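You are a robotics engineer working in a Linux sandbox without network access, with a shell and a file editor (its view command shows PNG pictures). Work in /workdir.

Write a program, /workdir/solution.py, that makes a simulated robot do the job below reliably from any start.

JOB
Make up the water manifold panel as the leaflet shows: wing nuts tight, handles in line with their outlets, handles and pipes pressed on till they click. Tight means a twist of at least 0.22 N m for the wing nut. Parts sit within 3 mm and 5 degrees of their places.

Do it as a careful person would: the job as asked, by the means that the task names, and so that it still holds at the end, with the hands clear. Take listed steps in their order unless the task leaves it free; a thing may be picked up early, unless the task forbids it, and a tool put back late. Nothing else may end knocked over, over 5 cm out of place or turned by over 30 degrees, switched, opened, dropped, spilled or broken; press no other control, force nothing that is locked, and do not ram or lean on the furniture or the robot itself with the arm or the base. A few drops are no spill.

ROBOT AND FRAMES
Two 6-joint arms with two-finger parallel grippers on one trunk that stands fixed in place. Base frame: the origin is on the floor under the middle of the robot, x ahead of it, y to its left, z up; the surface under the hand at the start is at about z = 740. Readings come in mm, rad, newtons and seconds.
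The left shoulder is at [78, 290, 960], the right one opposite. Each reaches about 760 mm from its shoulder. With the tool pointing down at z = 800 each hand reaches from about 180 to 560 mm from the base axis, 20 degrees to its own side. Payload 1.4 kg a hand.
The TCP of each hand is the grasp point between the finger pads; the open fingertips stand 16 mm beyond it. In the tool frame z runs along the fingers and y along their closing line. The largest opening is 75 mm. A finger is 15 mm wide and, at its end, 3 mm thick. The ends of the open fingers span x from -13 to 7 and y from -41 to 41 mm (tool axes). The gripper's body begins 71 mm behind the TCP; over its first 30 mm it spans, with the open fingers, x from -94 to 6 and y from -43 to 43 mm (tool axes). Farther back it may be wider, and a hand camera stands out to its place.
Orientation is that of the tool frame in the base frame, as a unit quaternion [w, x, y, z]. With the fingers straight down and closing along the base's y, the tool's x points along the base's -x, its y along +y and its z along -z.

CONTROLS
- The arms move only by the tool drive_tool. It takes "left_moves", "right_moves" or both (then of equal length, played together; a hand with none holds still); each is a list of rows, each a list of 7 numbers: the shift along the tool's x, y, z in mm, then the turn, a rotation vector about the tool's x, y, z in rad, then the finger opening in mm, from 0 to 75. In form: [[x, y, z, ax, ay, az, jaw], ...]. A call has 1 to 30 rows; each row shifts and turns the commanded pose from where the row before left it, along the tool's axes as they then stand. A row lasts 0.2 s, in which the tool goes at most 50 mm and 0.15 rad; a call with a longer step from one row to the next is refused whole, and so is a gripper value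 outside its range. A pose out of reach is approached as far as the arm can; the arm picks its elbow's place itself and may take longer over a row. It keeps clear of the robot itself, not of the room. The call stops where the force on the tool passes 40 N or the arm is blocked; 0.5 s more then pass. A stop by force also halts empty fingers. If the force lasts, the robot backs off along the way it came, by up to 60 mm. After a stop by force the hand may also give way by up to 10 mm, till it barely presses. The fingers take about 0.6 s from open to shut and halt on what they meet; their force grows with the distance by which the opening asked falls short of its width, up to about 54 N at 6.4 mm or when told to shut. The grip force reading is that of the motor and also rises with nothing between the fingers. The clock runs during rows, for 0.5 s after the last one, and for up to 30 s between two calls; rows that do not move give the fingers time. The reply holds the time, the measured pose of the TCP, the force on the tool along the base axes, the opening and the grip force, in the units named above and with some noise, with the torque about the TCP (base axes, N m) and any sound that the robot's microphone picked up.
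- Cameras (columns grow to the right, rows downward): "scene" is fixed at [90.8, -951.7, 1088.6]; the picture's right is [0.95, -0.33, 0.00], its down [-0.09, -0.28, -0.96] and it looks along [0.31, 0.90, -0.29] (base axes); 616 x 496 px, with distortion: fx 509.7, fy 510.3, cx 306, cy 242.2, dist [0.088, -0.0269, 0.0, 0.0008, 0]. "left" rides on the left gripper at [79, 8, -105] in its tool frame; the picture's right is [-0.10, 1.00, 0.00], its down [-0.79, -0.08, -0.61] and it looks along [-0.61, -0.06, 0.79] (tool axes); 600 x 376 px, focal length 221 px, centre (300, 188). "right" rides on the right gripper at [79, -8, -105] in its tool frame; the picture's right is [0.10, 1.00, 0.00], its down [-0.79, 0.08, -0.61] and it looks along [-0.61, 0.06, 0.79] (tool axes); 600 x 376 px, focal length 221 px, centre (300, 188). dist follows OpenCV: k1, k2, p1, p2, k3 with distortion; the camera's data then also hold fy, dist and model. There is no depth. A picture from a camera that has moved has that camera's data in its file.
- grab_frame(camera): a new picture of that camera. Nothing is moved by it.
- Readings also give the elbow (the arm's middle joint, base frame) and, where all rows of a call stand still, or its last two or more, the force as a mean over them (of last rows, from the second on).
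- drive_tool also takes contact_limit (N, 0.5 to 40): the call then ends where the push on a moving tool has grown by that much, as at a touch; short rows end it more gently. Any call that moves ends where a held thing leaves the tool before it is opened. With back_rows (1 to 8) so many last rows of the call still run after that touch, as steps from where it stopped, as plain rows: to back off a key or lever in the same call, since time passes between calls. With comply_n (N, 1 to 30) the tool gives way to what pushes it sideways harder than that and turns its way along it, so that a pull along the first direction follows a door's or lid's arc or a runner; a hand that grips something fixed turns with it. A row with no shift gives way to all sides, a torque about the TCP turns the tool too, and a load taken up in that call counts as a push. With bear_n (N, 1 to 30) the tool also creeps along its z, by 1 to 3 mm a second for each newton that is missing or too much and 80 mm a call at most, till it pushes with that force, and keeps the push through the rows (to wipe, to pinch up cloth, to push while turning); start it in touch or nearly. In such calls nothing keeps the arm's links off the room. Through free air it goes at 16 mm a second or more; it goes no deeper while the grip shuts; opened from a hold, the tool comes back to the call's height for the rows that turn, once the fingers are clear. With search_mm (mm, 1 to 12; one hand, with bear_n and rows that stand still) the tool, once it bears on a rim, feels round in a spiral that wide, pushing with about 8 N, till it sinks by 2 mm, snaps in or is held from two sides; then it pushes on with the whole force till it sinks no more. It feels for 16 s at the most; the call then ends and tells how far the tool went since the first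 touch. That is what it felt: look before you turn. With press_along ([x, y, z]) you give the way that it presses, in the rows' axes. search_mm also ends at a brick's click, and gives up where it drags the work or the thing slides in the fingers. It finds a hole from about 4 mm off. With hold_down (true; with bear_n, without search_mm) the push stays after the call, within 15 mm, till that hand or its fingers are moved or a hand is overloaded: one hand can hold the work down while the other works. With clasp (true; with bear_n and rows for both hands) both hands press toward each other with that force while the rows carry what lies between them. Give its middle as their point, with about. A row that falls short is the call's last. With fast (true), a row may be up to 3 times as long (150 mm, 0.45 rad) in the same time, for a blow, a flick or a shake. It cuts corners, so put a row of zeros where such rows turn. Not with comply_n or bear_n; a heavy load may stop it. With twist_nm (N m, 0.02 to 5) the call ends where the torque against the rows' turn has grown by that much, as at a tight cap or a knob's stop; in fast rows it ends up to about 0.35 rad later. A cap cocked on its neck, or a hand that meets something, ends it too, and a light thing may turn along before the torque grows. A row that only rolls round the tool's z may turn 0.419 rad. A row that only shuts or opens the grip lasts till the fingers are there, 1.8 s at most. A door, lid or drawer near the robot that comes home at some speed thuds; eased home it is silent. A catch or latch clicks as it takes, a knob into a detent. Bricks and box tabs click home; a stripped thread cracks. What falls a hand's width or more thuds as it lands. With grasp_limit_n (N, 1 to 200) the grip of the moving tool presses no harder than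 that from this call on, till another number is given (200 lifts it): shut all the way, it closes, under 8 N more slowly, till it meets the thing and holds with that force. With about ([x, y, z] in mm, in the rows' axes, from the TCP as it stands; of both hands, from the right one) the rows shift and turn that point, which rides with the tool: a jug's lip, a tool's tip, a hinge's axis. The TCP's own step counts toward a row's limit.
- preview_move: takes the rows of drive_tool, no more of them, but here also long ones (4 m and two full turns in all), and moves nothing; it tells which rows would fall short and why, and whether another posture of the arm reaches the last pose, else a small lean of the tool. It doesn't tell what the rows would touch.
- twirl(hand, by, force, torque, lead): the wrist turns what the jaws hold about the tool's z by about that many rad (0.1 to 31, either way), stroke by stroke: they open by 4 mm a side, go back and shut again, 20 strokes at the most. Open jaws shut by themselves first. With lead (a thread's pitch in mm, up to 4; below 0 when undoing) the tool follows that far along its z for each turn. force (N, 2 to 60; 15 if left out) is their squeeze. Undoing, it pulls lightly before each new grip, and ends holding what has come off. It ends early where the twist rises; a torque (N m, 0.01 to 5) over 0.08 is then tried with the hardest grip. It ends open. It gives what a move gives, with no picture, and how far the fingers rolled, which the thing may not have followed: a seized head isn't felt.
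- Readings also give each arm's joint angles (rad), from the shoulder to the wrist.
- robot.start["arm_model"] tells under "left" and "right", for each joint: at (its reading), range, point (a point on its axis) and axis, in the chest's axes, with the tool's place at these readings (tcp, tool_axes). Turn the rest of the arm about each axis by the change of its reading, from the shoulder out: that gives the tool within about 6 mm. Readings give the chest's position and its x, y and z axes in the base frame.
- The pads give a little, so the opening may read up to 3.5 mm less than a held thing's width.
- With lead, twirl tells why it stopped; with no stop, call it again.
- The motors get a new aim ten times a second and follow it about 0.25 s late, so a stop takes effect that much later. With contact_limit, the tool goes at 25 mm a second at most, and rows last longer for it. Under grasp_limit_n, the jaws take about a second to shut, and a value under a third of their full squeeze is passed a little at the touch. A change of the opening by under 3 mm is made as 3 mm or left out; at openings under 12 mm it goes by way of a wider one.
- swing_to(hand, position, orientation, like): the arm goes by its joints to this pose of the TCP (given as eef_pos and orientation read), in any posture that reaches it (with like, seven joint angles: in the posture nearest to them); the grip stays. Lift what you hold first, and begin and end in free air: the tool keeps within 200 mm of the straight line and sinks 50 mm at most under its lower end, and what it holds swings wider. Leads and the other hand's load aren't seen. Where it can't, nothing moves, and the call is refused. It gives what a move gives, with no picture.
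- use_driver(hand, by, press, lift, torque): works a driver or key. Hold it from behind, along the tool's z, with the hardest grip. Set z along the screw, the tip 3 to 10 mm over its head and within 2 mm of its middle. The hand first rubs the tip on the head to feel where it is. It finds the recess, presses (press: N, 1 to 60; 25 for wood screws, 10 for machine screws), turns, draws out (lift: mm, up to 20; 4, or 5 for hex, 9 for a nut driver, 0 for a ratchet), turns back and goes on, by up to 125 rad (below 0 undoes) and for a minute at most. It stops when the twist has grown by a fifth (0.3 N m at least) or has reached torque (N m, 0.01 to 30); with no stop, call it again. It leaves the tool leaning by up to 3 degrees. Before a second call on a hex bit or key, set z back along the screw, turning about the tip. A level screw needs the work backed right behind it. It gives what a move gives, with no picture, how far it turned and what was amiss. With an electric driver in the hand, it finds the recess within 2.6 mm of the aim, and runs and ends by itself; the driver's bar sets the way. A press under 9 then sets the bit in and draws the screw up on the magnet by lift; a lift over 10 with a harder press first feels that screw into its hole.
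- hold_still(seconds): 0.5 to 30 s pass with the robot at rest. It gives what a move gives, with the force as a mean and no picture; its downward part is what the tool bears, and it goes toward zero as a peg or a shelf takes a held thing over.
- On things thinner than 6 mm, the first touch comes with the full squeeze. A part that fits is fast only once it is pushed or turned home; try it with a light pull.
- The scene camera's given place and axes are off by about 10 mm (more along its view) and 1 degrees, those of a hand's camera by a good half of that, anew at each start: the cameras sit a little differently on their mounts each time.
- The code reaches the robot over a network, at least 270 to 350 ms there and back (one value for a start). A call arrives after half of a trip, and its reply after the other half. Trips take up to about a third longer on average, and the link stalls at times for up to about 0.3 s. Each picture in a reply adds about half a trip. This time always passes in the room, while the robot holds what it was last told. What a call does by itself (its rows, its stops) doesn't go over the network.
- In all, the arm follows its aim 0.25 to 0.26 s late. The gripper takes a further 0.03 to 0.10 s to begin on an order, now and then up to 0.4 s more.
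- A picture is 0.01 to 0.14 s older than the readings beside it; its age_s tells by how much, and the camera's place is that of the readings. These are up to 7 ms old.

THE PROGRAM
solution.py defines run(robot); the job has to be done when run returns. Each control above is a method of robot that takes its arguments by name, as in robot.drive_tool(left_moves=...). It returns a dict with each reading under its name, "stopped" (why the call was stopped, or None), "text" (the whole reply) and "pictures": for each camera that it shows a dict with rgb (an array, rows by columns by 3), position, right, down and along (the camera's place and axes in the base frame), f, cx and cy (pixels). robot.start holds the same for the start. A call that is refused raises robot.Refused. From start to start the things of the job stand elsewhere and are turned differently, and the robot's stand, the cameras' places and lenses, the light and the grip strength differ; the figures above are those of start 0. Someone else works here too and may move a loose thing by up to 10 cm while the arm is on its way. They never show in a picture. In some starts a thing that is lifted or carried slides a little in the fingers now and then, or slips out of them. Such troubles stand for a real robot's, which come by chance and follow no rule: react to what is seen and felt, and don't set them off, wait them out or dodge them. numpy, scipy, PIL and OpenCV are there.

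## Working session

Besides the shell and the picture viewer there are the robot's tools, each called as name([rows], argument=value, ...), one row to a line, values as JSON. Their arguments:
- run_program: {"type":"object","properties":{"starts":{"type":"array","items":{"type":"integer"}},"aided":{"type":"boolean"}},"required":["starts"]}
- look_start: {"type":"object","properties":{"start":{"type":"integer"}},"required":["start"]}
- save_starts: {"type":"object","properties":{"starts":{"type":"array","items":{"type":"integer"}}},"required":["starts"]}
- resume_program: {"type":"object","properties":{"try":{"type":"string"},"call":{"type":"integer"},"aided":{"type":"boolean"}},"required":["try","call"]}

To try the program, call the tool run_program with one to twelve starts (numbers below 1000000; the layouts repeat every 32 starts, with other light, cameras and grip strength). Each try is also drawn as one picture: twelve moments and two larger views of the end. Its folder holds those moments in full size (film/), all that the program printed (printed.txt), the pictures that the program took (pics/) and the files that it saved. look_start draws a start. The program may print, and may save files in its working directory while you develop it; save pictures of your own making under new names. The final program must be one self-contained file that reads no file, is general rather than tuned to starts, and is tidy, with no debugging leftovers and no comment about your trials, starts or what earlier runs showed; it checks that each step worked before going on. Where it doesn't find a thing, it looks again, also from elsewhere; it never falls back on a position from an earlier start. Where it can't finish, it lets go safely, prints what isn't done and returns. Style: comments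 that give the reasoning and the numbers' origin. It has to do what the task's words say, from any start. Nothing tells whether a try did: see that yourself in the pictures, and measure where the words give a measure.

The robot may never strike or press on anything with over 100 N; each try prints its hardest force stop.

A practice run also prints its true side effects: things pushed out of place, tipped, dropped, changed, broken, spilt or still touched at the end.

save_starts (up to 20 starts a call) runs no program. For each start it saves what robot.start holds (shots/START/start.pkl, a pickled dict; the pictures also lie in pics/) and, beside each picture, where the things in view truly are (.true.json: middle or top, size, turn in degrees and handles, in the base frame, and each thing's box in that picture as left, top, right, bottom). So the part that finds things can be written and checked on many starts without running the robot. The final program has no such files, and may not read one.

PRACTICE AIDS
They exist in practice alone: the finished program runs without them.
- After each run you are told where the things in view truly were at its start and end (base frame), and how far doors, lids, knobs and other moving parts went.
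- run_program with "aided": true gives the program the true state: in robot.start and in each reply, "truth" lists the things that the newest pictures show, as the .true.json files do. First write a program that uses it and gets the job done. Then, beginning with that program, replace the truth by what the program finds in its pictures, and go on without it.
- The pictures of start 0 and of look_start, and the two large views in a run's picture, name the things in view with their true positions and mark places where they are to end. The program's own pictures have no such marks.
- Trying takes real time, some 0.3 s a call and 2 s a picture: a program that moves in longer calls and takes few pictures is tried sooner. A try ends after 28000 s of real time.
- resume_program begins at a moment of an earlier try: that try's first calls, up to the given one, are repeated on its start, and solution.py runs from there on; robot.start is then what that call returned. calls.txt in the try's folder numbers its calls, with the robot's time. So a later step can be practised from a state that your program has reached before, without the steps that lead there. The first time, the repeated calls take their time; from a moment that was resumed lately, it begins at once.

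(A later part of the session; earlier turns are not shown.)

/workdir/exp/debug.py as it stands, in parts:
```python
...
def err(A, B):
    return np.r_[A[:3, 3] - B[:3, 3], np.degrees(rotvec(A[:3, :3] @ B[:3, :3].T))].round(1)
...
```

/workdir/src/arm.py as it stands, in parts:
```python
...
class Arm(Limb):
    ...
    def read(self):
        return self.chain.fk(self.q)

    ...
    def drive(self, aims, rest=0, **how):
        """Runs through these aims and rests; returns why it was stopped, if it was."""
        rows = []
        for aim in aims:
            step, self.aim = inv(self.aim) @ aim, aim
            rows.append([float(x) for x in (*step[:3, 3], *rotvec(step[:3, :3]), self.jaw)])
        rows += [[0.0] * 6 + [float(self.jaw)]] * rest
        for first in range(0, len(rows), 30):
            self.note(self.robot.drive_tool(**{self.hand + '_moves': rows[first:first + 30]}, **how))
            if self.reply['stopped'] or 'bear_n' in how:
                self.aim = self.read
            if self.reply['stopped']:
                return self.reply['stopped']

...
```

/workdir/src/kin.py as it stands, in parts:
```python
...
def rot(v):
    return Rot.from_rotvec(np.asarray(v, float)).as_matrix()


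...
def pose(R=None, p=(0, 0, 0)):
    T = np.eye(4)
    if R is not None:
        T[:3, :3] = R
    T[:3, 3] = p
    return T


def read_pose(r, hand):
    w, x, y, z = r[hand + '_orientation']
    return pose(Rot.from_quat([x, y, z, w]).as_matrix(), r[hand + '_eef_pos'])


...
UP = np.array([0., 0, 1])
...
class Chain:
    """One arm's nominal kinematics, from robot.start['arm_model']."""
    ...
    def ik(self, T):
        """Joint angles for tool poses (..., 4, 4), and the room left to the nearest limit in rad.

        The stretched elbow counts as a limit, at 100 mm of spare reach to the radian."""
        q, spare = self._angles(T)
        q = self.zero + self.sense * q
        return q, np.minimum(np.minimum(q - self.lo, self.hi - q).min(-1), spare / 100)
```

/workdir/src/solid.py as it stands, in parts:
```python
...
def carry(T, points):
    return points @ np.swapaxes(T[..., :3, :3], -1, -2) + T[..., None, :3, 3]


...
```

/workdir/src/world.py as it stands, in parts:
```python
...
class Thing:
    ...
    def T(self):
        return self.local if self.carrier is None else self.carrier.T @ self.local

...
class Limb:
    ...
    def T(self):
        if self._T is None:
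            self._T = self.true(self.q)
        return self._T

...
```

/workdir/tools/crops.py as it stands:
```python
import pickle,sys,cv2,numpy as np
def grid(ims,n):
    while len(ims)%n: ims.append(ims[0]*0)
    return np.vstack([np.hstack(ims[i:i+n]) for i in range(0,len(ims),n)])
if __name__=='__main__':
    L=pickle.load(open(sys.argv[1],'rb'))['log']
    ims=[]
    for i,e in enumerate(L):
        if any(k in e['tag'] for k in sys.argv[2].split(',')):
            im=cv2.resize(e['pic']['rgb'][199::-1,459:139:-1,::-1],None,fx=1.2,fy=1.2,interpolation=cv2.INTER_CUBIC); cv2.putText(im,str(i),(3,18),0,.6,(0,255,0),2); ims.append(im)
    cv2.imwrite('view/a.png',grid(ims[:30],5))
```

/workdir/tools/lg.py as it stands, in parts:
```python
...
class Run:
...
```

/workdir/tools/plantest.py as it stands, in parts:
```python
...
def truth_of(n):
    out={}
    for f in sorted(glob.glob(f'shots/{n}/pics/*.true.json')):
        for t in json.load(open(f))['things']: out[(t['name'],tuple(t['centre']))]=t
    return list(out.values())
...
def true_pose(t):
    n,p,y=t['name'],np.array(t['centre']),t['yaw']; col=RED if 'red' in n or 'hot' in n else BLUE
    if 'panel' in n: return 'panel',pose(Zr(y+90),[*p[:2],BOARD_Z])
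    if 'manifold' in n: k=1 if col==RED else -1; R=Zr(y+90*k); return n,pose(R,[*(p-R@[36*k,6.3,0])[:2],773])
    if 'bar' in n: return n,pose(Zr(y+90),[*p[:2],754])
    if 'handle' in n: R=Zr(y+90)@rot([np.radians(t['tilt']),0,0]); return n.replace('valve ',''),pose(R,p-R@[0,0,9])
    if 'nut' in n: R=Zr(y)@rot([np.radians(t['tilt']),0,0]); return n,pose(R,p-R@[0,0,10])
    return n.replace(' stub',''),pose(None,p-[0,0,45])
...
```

```bash
cd /workdir && cat runs/018*/trace.txt | cut -c1-250 | sed 's/    drive_tool//' | tail -100
```

```text
[298 171s]  3 {} [439.2, -229.1, 849.6] F [-9.13, -0.95, 0.05] M [0.01, 0.02, 0.49] o 36.4  
[299 173s] q6 -0.638 ([441.0, -225.0, 834.0], -38.0, 0) ([441.0, -133.0, 796.0], -90.0, 0)
[300 179s]  3 {} [438.9, -228.8, 849.8] F [-8.97, -0.79, 0.17] M [0.07, 0.19, 0.61] o 36.4  
[301 181s] q6 -0.470 ([441.0, -225.0, 834.0], -48.0, 0) ([441.0, -133.0, 796.0], -90.0, 0)
[302 186s]  3 {} [439.0, -228.4, 850.2] F [-9.4, -0.23, -0.04] M [0.14, 0.1, 0.7] o 36.4  
[303 187s] q6 -0.292 ([441.0, -225.0, 834.0], -57.0, 0) ([441.0, -133.0, 796.0], -90.0, 0)
[304 193s]  3 {} [437.8, -227.6, 850.7] F [-2.79, 0.85, 1.31] M [0.09, -0.01, 0.27] o 35.4  
[305 194s] q6 -0.075 ([441.0, -225.0, 834.0], -58.0, 0) ([441.0, -133.0, 796.0], -90.0, 0)
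[306 201s]  3 {} [431.5, -218.0, 852.9] F [-0.81, 2.56, 2.3] M [-0.14, -0.08, -0.06] o 9.2 stopped in row 3 (right hand): the held thing left the tool; the commanded pose is now the measured one ['stopped in row 3 (right hand): the held
[307 203s] q6 0.160 ([442.0, -226.0, 834.0], -49.0, 0) ([441.0, -134.0, 796.0], -90.0, 0)
[308 208s]  3 {} [431.6, -217.1, 853.6] F [4.44, 1.66, 3.08] M [-0.09, -0.08, -0.11] o 7.6  
[309 210s] q6 0.350 ([442.0, -226.0, 834.0], -48.0, 0) ([441.0, -134.0, 796.0], -90.0, 0)
[310 215s]  3 {} [431.8, -216.5, 854.0] F [6.5, 1.7, 4.61] M [-0.11, -0.08, -0.18] o 6.1  
[311 217s] q6 0.539 ([442.0, -226.0, 834.0], -48.0, 0) ([441.0, -134.0, 796.0], -90.0, 0)
[312 223s]  3 {} [428.4, -219.7, 854.4] F [6.22, 1.07, 4.11] M [-0.11, 0.11, 0.39] o 2.9  
[313 225s] q6 0.659 ([442.0, -226.0, 834.0], -28.0, 0) ([441.0, -134.0, 796.0], -90.0, 0)
[314 231s]  3 {} [429.7, -218.0, 854.4] F [6.02, 1.23, 4.72] M [0.02, -0.04, 0.47] o 3.1  
[315 233s] q6 0.837 ([442.0, -226.0, 834.0], -36.0, 0) ([441.0, -134.0, 796.0], -90.0, 0)
[316 238s]  3 {} [430.9, -216.6, 854.4] F [6.19, 0.82, 3.82] M [0.01, -0.13, 0.57] o 3.4  
[317 240s] q6 1.019 ([441.0, -226.0, 834.0], -44.0, 0) ([441.0, -134.0, 796.0], -90.0, 0)
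[318 245s]  3 {} [431.4, -216.1, 854.4] F [5.54, 1.28, 3.44] M [-0.06, -0.16, 0.53] o 5.0  
[319 246s] q6 1.206 ([441.0, -226.0, 834.0], -45.0, 0) ([441.0, -134.0, 796.0], -90.0, 0)
[320 251s]  3 {} [431.7, -214.9, 854.5] F [5.97, 0.73, 3.12] M [0.02, -0.11, 0.44] o 6.1  
[321 253s] q6 1.416 ([441.0, -226.0, 834.0], -45.0, 0) ([441.0, -134.0, 796.0], -90.0, 0)
[322 256s]  3 {} [432.9, -217.4, 853.2] F [-2.84, 0.31, 0.83] M [0.04, -0.06, 0.07] o 49.8  
[323 258s]  9 {} [432.7, -218.4, 900.2] F [1.4, 0.3, -2.5] M [0.03, -0.05, 0.05] o 49.8  
[324 259s] look 0 r pan 0.93
[324 259s] MARK tight
[326 263s] look 1 r 
[328 266s] look 2 r pan 0.70
[328 266s] ROUTE red handle [ 325. -442.  763.] 1.5 right w 16.0 lean [10. 10.] goal 0 [ 506. -192.  811.]
[330 271s] look 3 r pan 0.74 clabar 0.60 clabar 0.50
[332 274s] look 4 r pan 0.76 blupip 0.42
[333 277s] at grip [-0.5 -1.2  0.2 -0.1  0.  -0.1]
[336 283s] look 5 r pan 0.77 clabar 0.56 redhan 0.84
[338 291s] look 6 r pan 0.83 colman 0.54 redhan 0.70
[338 291s] over [ 1.3  1.7 34.1  0.5 -0.8  0.6]
[340 296s] look 7 r pan 0.74 colman 0.47 clabar 0.57 redhan 0.60
[340 296s] 12 [-0.5  1.3 24.7 -0.3 -0.4  0.2] ([507.0, -182.0, 845.0], 91.0, 1) want [ 506.3 -192.2  819.9]
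[342 302s] look 8 r pan 0.80 colman 0.57 clabar 0.58 clabar 0.50 redhan 0.61
[342 302s] 6 [-2.2 -0.5 14.9 -0.4  0.5 -0.2] ([506.0, -184.0, 834.0], 91.0, 2) want [ 506.3 -192.2  819.9]
[344 307s] look 9 r pan 0.76 colman 0.55 clabar 0.57 redhan 0.66
[344 307s] 1.5 [ 1.3  0.  13.4 -0.  -0.  -0.1] ([509.0, -183.0, 833.0], 91.0, 2) want [ 506.3 -192.2  819.9]
[344 307s] MARK handle
[345 314s]  12 {} [505.3, -183.4, 837.3] F [0.8, 0.4, 0.6] M [0.01, -0.01, 0.06] o 15.0  
[346 316s] look 10 r pan 0.79 colman 0.46 clabar 0.55 clabar 0.60 fin 0.58 redhan 0.53
[346 316s] -6 [-0.1  0.7  4.5  0.3  0.  -0. ] ([508.0, -183.0, 824.0], 91.0, 2) want [ 506.3 -192.2  819.9]
[347 324s]  6 {'bear_n': 6, 'press_along': [0.15969026038087694, -0.04582906621259669, 0.9861027925270109]} [504.7, -183.4, 833.0] F [2.88, 0.72, 5.93] M [-0.08, 0.01, 0.01] o 15.0  
[348 326s] look 11 r pan 0.70 colman 0.45 clabar 0.58 fin 0.51 redhan 0.48
[348 326s] bear 6 [ 0.2  0.8  1.7  0.4 -0.2 -0.1] ([508.0, -183.0, 821.0], 91.0, 2) want [ 506.3 -192.2  819.9]
[349 334s]  6 {'bear_n': 14, 'press_along': [0.15969026038087694, -0.04582906621259669, 0.9861027925270109]} [505.1, -183.4, 831.9] F [3.26, 0.72, 14.46] M [-0.11, -0.01, -0.02] o 15.0  
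[350 336s] look 12 r pan 0.73 colman 0.31 fin 0.51 redhan 0.47
[350 336s] bear 14 [ 0.6  0.8  1.4  0.5 -0.3 -0.1] ([508.0, -183.0, 821.0], 91.0, 2) want [ 506.3 -192.2  819.9]
[351 343s]  6 {'bear_n': 22, 'press_along': [0.15969026038087694, -0.04582906621259669, 0.9861027925270109]} [504.6, -184.1, 829.5] F [0.96, 0.5, 20.4] M [-0.31, 0.03, -0.01] o 15.0  ['heard: snap']
[352 345s] look 13 r pan 0.72 hotman 0.59 colman 0.31 clabar 0.48 clabar 0.55 fin 0.56 redhan 0.47
[352 345s] bear 22 [ 0.5  0.6  0.4  0.4 -0.6  0. ] ([508.0, -183.0, 820.0], 91.0, 1) want [ 506.3 -192.2  819.9]
[353 352s]  6 {'bear_n': 30, 'press_along': [0.15969026038087694, -0.04582906621259669, 0.9861027925270109]} [502.5, -185.0, 825.8] F [-0.52, 0.26, 27.5] M [-0.33, 0.0, -0.02] o 15.0  
[354 355s] look 14 r pan 0.23 tra 0.05 hotman 0.27 colman 0.12 clabar 0.14 clabar 0.28 winnut 0.29 fin 0.54 redhan 0.46
[354 355s] bear 30 [-1.  -0.5 -3.3  0.3 -0.1 -0.1] ([508.0, -183.0, 820.0], 91.0, 1) want [ 506.3 -192.2  819.9]
[357 365s] look 15 r pan 0.22 tra 0.18 hotman 0.29 colman 0.14 clabar 0.15 clabar 0.08 winnut 0.45 redhan 0.30
[357 365s] left [-1.   0.7 -3.2  0.3 -0.  -1.3] ([508.0, -183.0, 820.0], 91.0, 0)
[357 365s] MARK handle_in
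[359 369s] look 16 r pan 0.96
[361 372s] look 17 r pan 0.72
[361 373s] ROUTE red pipe [ 439. -487.  799.] 1.8 right w 16 lean [20. 20.] goal 0 [ 547. -193.  809.]
[363 378s] look 18 r pan 0.75 colman 0.49 clabar 0.46 winnut 0.53 redhan 0.59
[365 381s] look 19 r pan 0.83 colman 0.47 clabar 0.40 redhan 0.45
[366 384s] at grip [-1.7  0.6 -1.4  0.3  0.2  0.3]
[369 391s] look 20 r pan 0.75 colman 0.43 redhan 0.58 redpip 0.80
[371 399s] look 21 r pan 0.89 redhan 0.48 redpip 0.79
[371 399s] over [-0.6  1.6 39.8  0.5  0.   0.7]
[373 404s] look 22 r pan 0.86 redhan 0.53 redpip 0.80
[373 404s] 12 [ 1.3  0.8 35.2  0.1 -0.2 -0.1] ([548.0, -183.0, 889.0], -90.0, 1) want [ 547.3 -193.   854. ]
[375 409s] look 23 r pan 0.88 redhan 0.59 redpip 0.80
[375 409s] 6 [ 1.2  0.1 25.5 -0.   0.2  0. ] ([549.0, -183.0, 880.0], -90.0, 1) want [ 547.3 -193.   854. ]
[377 415s] look 24 r pan 0.84 redhan 0.37 redpip 0.80
[377 415s] 1.5 [ 0.9  0.4 21.6  0.   0.  -0.1] ([548.0, -184.0, 876.0], -90.0, 1) want [ 547.3 -193.   854. ]
[377 415s] MARK pipe
[378 422s]  12 {} [547.7, -184.1, 900.3] F [-6.8, -0.6, -1.3] M [-0.02, 0.0, -0.02] o 14.8  
[379 424s] look 25 r pan 0.86 redhan 0.52 redpip 0.76
[379 424s] -6 [ 3.7  1.9 17.7  0.3 -0.6  0.2] ([550.0, -182.0, 873.0], -89.0, 2) want [ 547.3 -193.   854. ]
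[380 431s]  6 {'bear_n': 6, 'press_along': [0.3728673411729802, -0.03464120835068664, 0.9272377972077046]} [546.1, -183.8, 886.9] F [-0.2, -0.23, 1.73] M [-0.03, 0.08, 0.01] o 14.8  
[381 432s] look 26 r pan 0.88 redhan 0.45 redpip 0.70
[381 432s] bear 6 [ 2.   1.9  4.9  0.2 -0.2  0.1] ([548.0, -183.0, 860.0], -90.0, 1) want [ 547.3 -193.   854. ]
[382 438s]  6 {'bear_n': 14, 'press_along': [0.3728673411729802, -0.03464120835068664, 0.9272377972077046]} [546.3, -183.6, 878.6] F [-0.23, -0.08, 12.03] M [-0.13, 0.26, 0.04] o 14.8  ['heard: snap']
[383 440s] look 27 r pan 0.85 clabar 0.57 redhan 0.41 redpip 0.69
[383 440s] bear 14 [ 2.8  2.1 -1.7  0.2 -0.2  0.2] ([549.0, -182.0, 854.0], -90.0, 1) want [ 547.3 -193.   854. ]
[384 448s]  6 {'bear_n': 22, 'press_along': [0.3728673411729802, -0.03464120835068664, 0.9272377972077046]} [546.7, -184.2, 877.5] F [-0.9, -0.26, 21.7] M [-0.22, 0.5, 0.01] o 14.8  
[385 450s] look 28 r pan 0.87 clabar 0.59 redhan 0.43 redpip 0.67
[385 450s] bear 22 [ 4.3  2.4 -2.   0.6 -1.3  0.2] ([549.0, -182.0, 854.0], -90.0, 1) want [ 547.3 -193.   854. ]
[386 457s]  6 {'bear_n': 30, 'press_along': [0.3728673411729802, -0.03464120835068664, 0.9272377972077046]} [545.2, -185.0, 871.7] F [-4.15, -0.93, 26.79] M [-0.25, 0.53, -0.04] o 14.8  
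[387 458s] look 29 r pan 0.24 tra 0.15 hotman 0.33 clabar 0.19 redhan 0.31 blupip 0.49 redpip 0.61
[387 458s] bear 30 [ 3.6  1.9 -7.3  0.6 -1.3  0.1] ([549.0, -182.0, 854.0], -90.0, 1) want [ 547.3 -193.   854. ]
[390 468s] look 30 r pan 0.51 hotman 0.52 colman 0.28 clabar 0.48 redhan 0.29
[390 468s] left [ 3.6  2.2 -9.1  0.6 -1.8  0.2] ([549.0, -182.0, 854.0], -90.0, 0)
[390 468s] MARK pipe_in
```

```bash
cd /workdir
python3 tools/lg.py 018 '[5,8,12,15,23,30]' 'z=3,crop=(200,60,400,210),n=2,dots=True'
```

```text
(no output)
```

View /workdir/view/a.png

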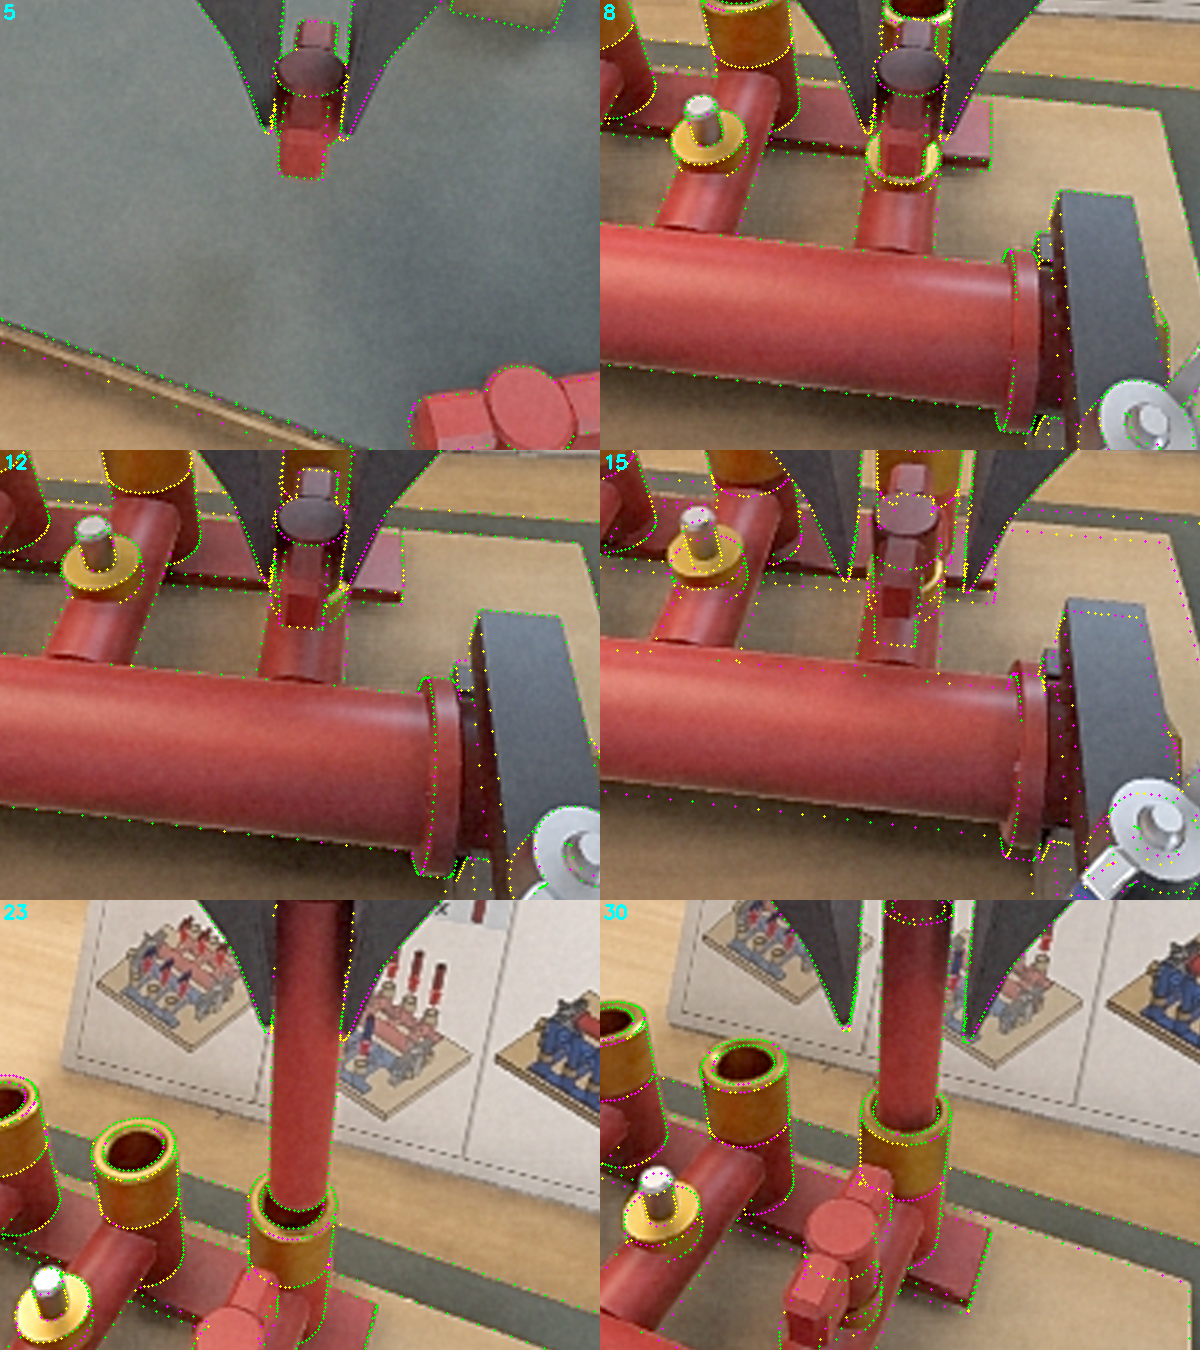

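```bash
cd /workdir && cat > /tmp/s.py <<'E'
exec(open('/workdir/tools/plantest.py').read().split("if __name__")[0])
rows=[]
for n in range(32):
    if n==14: continue
    tr=truth_of(n); ps=[true_pose(t) for t in tr]
    rp=sorted([T[:3,3] for m,T in ps if m=='red pipe'],key=lambda p:p[0]); d=rp[-1]-rp[0]; R=rot(UP*np.arctan2(d[1],d[0])); tray=pose(R,rp[0]-R@[5,-346,0])
    for t in tr:
        p=carry(inv(tray),np.array([t['centre']],float))[0]; rows.append((n,t['name'],p,t['tilt'],t['yaw'],t['centre']))
    P=[T for m,T in ps if m=='panel'][0]; e=err(P,tray)
    if abs(e[:2]).max()>4 or abs(e[5])>2: print('panel',n,e)
import collections
for k in ('hot manifold','cold manifold','clamp bar','wing nut','valve handle','pipe'):
    r=[x for x in rows if k in x[1]]; P=np.array([x[2] for x in r]); print(k,len(r),P.min(0).round(),P.max(0).round(),dict(collections.Counter(int(round(x[3]/3)*3) for x in r)))
print([(x[0],x[1][:3],*x[2].round().astype(int).tolist(),x[3]) for x in rows if ('handle' in x[1] or 'nut' in x[1]) and min(abs(x[3]-a) for a in (0,88,180))>5])
print('tray yaw', sorted(round(x[4]) for x in rows if 'red pipe' in x[1])[::8])
print('min base x', sorted(x[5][0] for x in rows)[:8])
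E
python3 /tmp/s.py; grep -n "seated\|at \|over" runs/012*/trace.txt | cut -c1-160 | head -14; python3 tools/lg.py 012 '[4,5,10,11]' 'z=3,crop=(200,70,400,220),n=2,dots=False'
```

```text
6:[92 178s] over [-2.6  0.2 51.6 -0.6 -0.5 -0.2]
8:[94 183s] at 37 [-2.1 -1.9 33.1 -0.4  0.3 -0.1] [-0.9, 0.1, 0.5]
9:[95 186s] at 30 [ 0.7  0.2 28.9 -0.1  0.  -0. ] [-8.1, -5.3, -1.1]
10:[96 188s] at 22 [-0.2 -1.2 19.6  0.2  0.1  0.4] [0.7, 1.3, 0.4]
11:[97 193s] at 3 [-0.2 -1.4  3.8 -0.1 -0.1  0.3] [-5.6, -4.3, 8.8]
13:[100 200s] seated [ 1.1  0.6  0.8 -0.2  0.4  0.6] ([439.0, -41.0, 820.0], 91.0, 7)
19:[111 225s] over [-6.8  3.6 45.3  0.7  1.3  0.8]
21:[113 229s] at 37 [-3.3 -1.2 35.4  0.3  0.1 -0.5] [0.8, -0.2, 0.8]
22:[114 232s] at 30 [-0.6  0.9 30.5  0.3 -0.  -0.1] [0.1, -0.7, 0.6]
23:[115 234s] at 22 [-0.7 -1.5 18.6  0.1 -0.  -0.4] [0.0, 0.5, 1.8]
24:[116 239s] at 3 [-1.1  0.5  0.7  0.   0.3  0.1] [1.5, -0.1, 0.9]
26:[119 243s] seated [-0.5 -0.1  0.1  0.  -0.4 -0.2] ([440.0, -226.0, 818.0], -90.0, 0)
41:[152 312s] over [-4.6 -0.7 20.1 -0.   0.6 -0.2]
43:[154 317s] at 10 [-1.5 -0.5  8.   0.1 -0.2 -0.2] [ 0.23  0.5   1.62  0.97  1.41 -1.3 ]Traceback (most recent call last):
  File "/tmp/s.py", line 1, in <module>
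    exec(open('/workdir/tools/plantest.py').read().split("if __name__")[0])
    ~~~~^^^^^^^^^^^^^^^^^^^^^^^^^^^^^^^^^^^^^^^^^^^^^^^^^^^^^^^^^^^^^^^^^^^
  File "<string>", line 1
    exec(open('/workdir/tools/lg.py').read().split("
                                                   ^
SyntaxError: unterminated string literal (detected at line 1)
```

View /workdir/view/a.png

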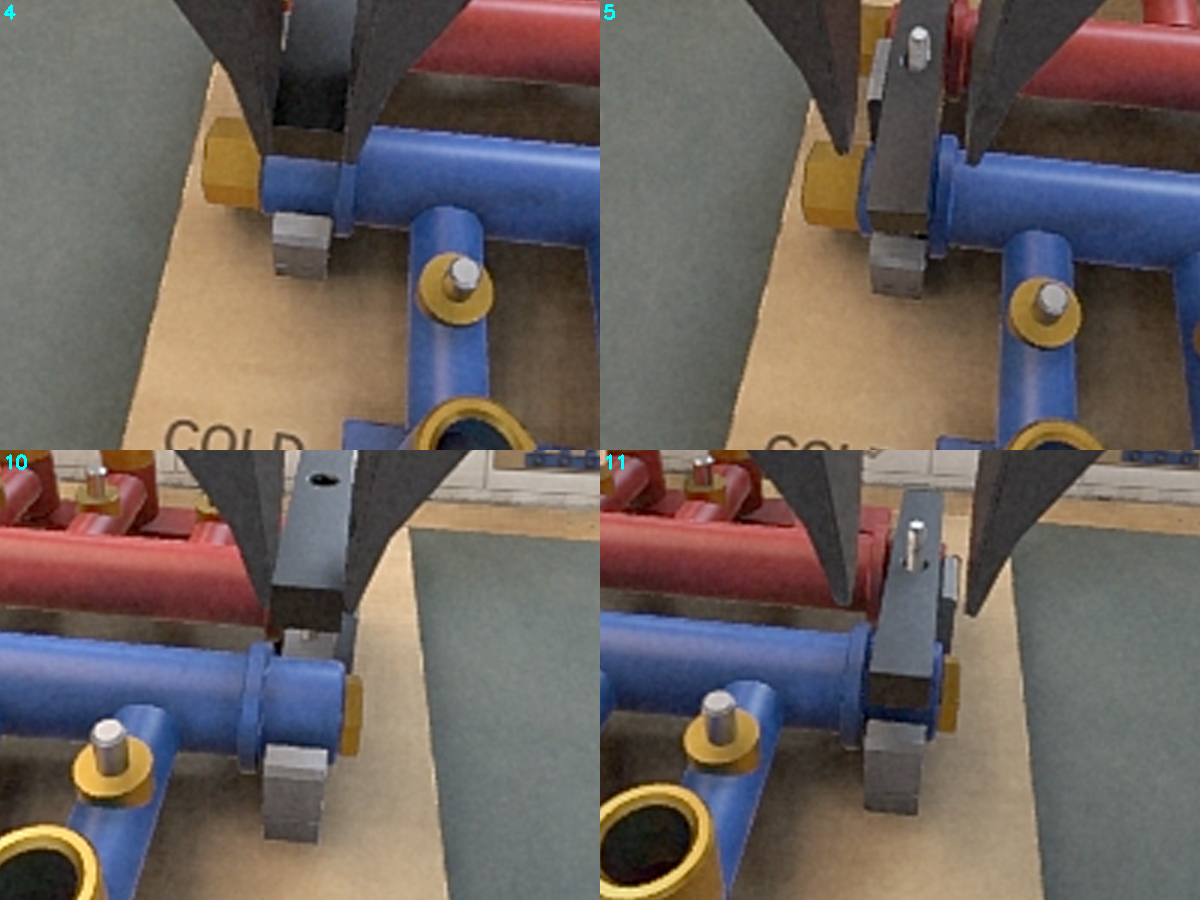

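```bash
cd /workdir && sed -i '1s/.*/exec(open("\/workdir\/tools\/lg.py").read().split("if __na"+"me")[0])/' tools/plantest.py && sed -i '1s/.*/exec(open("\/workdir\/tools\/plantest.py").read().split("if __na"+"me")[0])/' /tmp/s.py && python3 /tmp/s.py
```

```text
panel 5 [  20.6   -9.8   18.    -0.    -0.  -175.4]
panel 15 [42.6 -5.8 18.   0.   0.  -3.4]
panel 19 [-47.   9.  18.   0.   0.  -3.]
hot manifold 31 [  40. -270.   25.] [  88. -223.   25.] {0: 30, 3: 1}
cold manifold 31 [ 25. 205.  25.] [ 43. 222.  25.] {0: 31}
clamp bar 62 [-153. -385.    6.] [125. 346.   6.] {0: 62}
wing nut 62 [-178. -383.   -6.] [103. 367.  10.] {90: 38, 0: 20, 51: 1, 78: 2, 93: 1}
valve handle 155 [-205. -410.   -6.] [202. 409.   9.] {0: 114, 180: 3, 87: 17, 27: 4, 90: 8, 105: 1, 45: 1, 42: 4, 48: 2, 39: 1}
pipe 124 [   5. -346.   45.] [127. 345.  45.] {0: 124}
[(4, 'red', 175, -22, 0, 28), (7, 'win', -173, -348, -2, 52), (7, 'blu', -182, 377, -1, 104), (10, 'win', -172, -170, -4, 78), (11, 'win', -178, -167, -4, 78), (12, 'red', -174, -324, 4, 46), (13, 'red', -177, -96, 1, 28), (13, 'blu', -175, -23, 4, 42), (17, 'blu', -173, -93, 4, 43), (18, 'blu', 174, 55, 4, 43), (20, 'blu', -178, -40, 0, 27), (22, 'blu', -172, 4, 5, 48), (26, 'red', -172, -282, 5, 48), (26, 'blu', -176, 134, 1, 27), (27, 'red', -174, 18, 4, 42), (28, 'red', -176, -327, 3, 38)]
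tray yaw [-91, -91, -90, -90, -90, -90, -89, -89, -89, -88, -88, -88]
min base x [201.0, 208.0, 209.0, 218.0, 218.0, 222.0, 224.0, 231.0]
```

```bash
cd /workdir && cat > /tmp/l.py <<'E'
exec(open("/workdir/tools/lg.py").read().split("if __na"+"me")[0])
r=Run('018'); ch=Chain(r.start,'right'); aim=None
for n,name,k,out in r.L['calls']:
    if name!='drive_tool' or 'right_moves' not in k: continue
    T=read_pose(out,'right'); q=ch.ik(T)[0]
    if aim is None: aim=T; continue
    q0=ch.ik(aim)[0]
    for row in k['right_moves']: aim=aim@pose(rot(row[3:6]),row[:3])
    if out['stopped'] or 'bear_n' in k: aim=T
    if n>322: print(n,len(k['right_moves']),'dq',(1000*(ch.ik(aim)[0]-q0)).round().astype(int),'lead',(1000*(ch.ik(aim)[0]-q)).round().astype(int),(aim[:3,3]-T[:3,3]).round(1),'q3 %.2f'%(q[2]-ch.zero[2]), 'B' if 'bear_n' in k else '')
print([ (a,b) for a,b in [c[3] for c in r.L['calls'] if c[0]==351][0].items() if not a.startswith(('left','chest','text','truth'))][-6:])
E
python3 /tmp/l.py
```

```text
323 9 dq [   0  -56 -121  177    0    0] lead [ 1 -9  3  4  0 13] [-0.9  0.4  2.7] q3 1.28 
325 14 dq [-359  152   80  -81  465 -550] lead [ 0  3  2  2 10 -7] [-2.3 -1.3 -0.9] q3 1.36 
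327 15 dq [ -101   147  -128  -103  -174 -1052] lead [ 0  2  6  0 -7 -5] [-1.8  1.6 -1.9] q3 1.23 
329 12 dq [ -80 -492  700 -463 -346 -534] lead [  0 -12  10  -5  -9  -7] [-0.3  1.7  1.2] q3 1.92 
331 13 dq [  5  47  25 -81   0  17] lead [-1 -4  1  6 -4  3] [-1.1  1.1  0.8] q3 1.96 
333 13 dq [  5  54   6 -58  -3  10] lead [ 2 -3  2  4 -5  5] [-0.6  2.2  0.4] q3 1.96 
334 3 dq [0 0 0 0 0 0] lead [ 0 -4  7  1 -5  4] [-1.8  1.9 -0.1] q3 1.96 
335 8 dq [  0 -82 -38 120   0   0] lead [ 0 -8  3  7 -6  5] [-1.   1.7  1.6] q3 1.92 
337 17 dq [  698   481 -1037   533   138   889] lead [  2  10 -14  21   3  16] [-2.1  0.6 -0.7] q3 0.90 
339 12 dq [  0  11  20 -19  -1  -1] lead [ 0  3 -4 11 -5  6] [-2.   0.9 -0.3] q3 0.91 
341 11 dq [ -5  16   3 -13  -6   0] lead [ 0 -2 -3  5 -9  1] [-0.5  1.7  1.8] q3 0.91 
343 10 dq [ -2   3   5 -16  -5  -4] lead [ 1 -1 -1  7 -9  1] [-1.7  1.7  0.9] q3 0.92 
345 12 dq [  0   3  27 -32  -1  -1] lead [ 0  1 -8 14 -5  2] [-1.4  0.6  1.7] q3 0.95 
347 6 dq [  0  -1  26 -34   5   0] lead [0 0 0 0 0 0] [0. 0. 0.] q3 0.97 B
349 6 dq [ 0  1  3 -6  0  0] lead [0 0 0 0 0 0] [0. 0. 0.] q3 0.97 B
351 6 dq [  0  -2  13 -13   2  -2] lead [0 0 0 0 0 0] [0. 0. 0.] q3 0.99 B
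353 6 dq [-1  3  9 -4  0  1] lead [0 0 0 0 0 0] [0. 0. 0.] q3 0.99 B
355 3 dq [0 0 0 0 0 0] lead [ 0 13  6 -2  2  1] [-2.8 -1.2 -7.3] q3 0.99 
356 9 dq [  2 -59 -36  95   0   2] lead [  0 -39 -22  57   1   2] [-3.  -0.7 22.5] q3 0.98 
358 15 dq [-333  165 -152  170  441 -238] lead [ -2 -39  -1  46  15  -6] [-5.4 -2.9 19.8] q3 0.81 
360 14 dq [-505 -145  150 -147 -796 -155] lead [-11 -30 -15  45 -14 -18] [-3.9 -1.3 17.4] q3 0.97 
362 13 dq [ 104 -321  436 -255   97 -564] lead [ -4 -33 -20  50  11 -13] [-3.5 -2.4 16.9] q3 1.41 
364 13 dq [ 17  36  11 -55   2  10] lead [ -7 -39 -24  59  -1  -4] [-2.9 -1.8 20. ] q3 1.43 
366 13 dq [  8  30   6 -44   6  12] lead [ -5 -39 -25  55   3   2] [-1.  -2.4 20.7] q3 1.43 
367 3 dq [0 0 0 0 0 0] lead [ -6 -40 -23  55   1  -1] [-1.5 -2.2 20.3] q3 1.43 
368 8 dq [  0 -40 -65 104   0   0] lead [ -5 -39 -31  70   1  -1] [-3.8 -0.5 22.2] q3 1.38 
370 17 dq [ 698  254 -651  311  206  672] lead [  1  -3 -66  70  12  17] [-2.  -1.1 17.8] q3 0.76 
372 10 dq [ -1 -10  24 -30   5   1] lead [ -1  -9 -67  66   2   3] [-0.3 -0.7 21.5] q3 0.79 
374 11 dq [ -1  -1  34 -33   0  -2] lead [  0 -16 -56  61   3   3] [-0.8 -0.7 21.8] q3 0.81 
376 11 dq [  0 -11  37 -30   1   0] lead [  0 -15 -57  62   3   1] [-0.5 -0.5 21.3] q3 0.85 
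378 12 dq [  0  -2  34 -33   0  -2] lead [  0 -17 -43  57   7   4] [-2.2 -1.4 18. ] q3 0.87 
380 6 dq [   2   19   90 -103   -4   -2] lead [0 0 0 0 0 0] [0. 0. 0.] q3 0.91 B
382 6 dq [  0  -3  41 -46  -1   2] lead [0 0 0 0 0 0] [0. 0. 0.] q3 0.95 B
384 6 dq [ -1  -2   9 -11   0  -1] lead [0 0 0 0 0 0] [0. 0. 0.] q3 0.96 B
386 6 dq [ -1   1  21 -18  -1  -1] lead [0 0 0 0 0 0] [0. 0. 0.] q3 0.98 B
388 3 dq [0 0 0 0 0 0] lead [-1 13 12 -9  0 -1] [-2.3 -0.9 -9.5] q3 0.97 
389 9 dq [ -2 -77   0  77  -1  -2] lead [ -1 -31 -32  59   0  -1] [-3.2 -1.3 21.2] q3 1.02 
[('right_opening', 15.0), ('right_grasp_force', 53.9), ('right_joint angles', [0.23, 0.838, 0.0, 1.227, 0.904, 1.566, 0.236]), ('right_elbow', [269.9, -250.9, 1136.9]), ("right joints allow a turn about the tool's z of", [1.745, -2.269]), ('heard', 'snap')]
```

```bash
cd /workdir && cat > /tmp/l.py <<'E'
exec(open("/workdir/tools/lg.py").read().split("if __na"+"me")[0])
r=Run('018')
for n,name,k,out in r.L['calls']:
    if name=='drive_tool' and 'right_moves' in k and (344<n<359 or n>377):
        rows=np.array(k['right_moves']); T=read_pose(out,'right')
        print(n,k.get('bear_n',''),(T[:3,:3]@rows[:,:3].sum(0)).round(1),out['right_eef_pos'],out['right_force'],out['right_opening'],out['time'],[l for l in out['text'].split('\n') if not l.startswith(('time','left','right_','right joints','chest'))])
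print([k for k in r.L['calls'][-3][3]])
E
python3 /tmp/l.py
```

```text
345  [-1.1 -0.1 -7.9] [505.3, -183.4, 837.3] [0.8, 0.4, 0.6] 15.0 751.1 []
347 6 [0. 0. 0.] [504.7, -183.4, 833.0] [5.4, 0.8, 10.5] 15.0 754.2 []
349 14 [0. 0. 0.] [505.1, -183.4, 831.9] [2.9, 0.6, 15.2] 15.0 757.3 []
351 22 [0. 0. 0.] [504.6, -184.1, 829.5] [0.6, -0.4, 22.9] 15.0 760.4 ['heard: snap']
353 30 [0. 0. 0.] [502.5, -185.0, 825.8] [-1.4, 0.0, 29.1] 15.0 763.5 []
355  [0. 0. 0.] [505.3, -183.8, 833.1] [1.3, 0.6, 0.8] 25.1 767.5 []
356  [-5.4 -0.5 34.6] [500.0, -184.8, 837.9] [1.7, 1.0, -2.7] 25.1 770.1 []
358  [ -22.7 -213.6   36.9] [489.9, -411.2, 824.3] [-9.2, -0.2, 0.0] 25.1 775.1 []
378  [-0.6  0.1 -7.3] [547.7, -184.1, 900.3] [-6.8, -0.6, -1.3] 14.8 819.6 []
380 6 [0. 0. 0.] [546.1, -183.8, 886.9] [-0.2, -0.3, 2.5] 14.8 822.5 []
382 14 [0. 0. 0.] [546.3, -183.6, 878.6] [-8.4, -2.2, 13.0] 14.8 825.6 ['heard: snap']
384 22 [0. 0. 0.] [546.7, -184.2, 877.5] [-1.3, -0.2, 22.2] 14.8 828.5 []
386 30 [0. 0. 0.] [545.2, -185.0, 871.7] [-5.5, -1.9, 27.2] 14.8 831.6 []
388  [0. 0. 0.] [547.5, -184.1, 881.2] [2.3, -0.1, 1.5] 24.9 835.3 []
389  [-12.2  -3.5  32.5] [536.1, -187.2, 882.9] [3.8, 1.8, -1.9] 24.9 838.0 []
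['stopped', 'text', 'time', 'left_eef_pos', 'left_orientation', 'left_force', 'left_mean force', 'left_ft_torque', 'left_opening', 'left_grasp_force', 'left_joint angles', 'left_elbow', 'right_eef_pos', 'right_orientation', 'right_force', 'right_mean force', 'right_ft_torque', 'right_opening', 'right_grasp_force', 'right_joint angles', 'right_elbow', "right joints allow a turn about the tool's z of", 'chest position', 'chest axes', 'truth']
```

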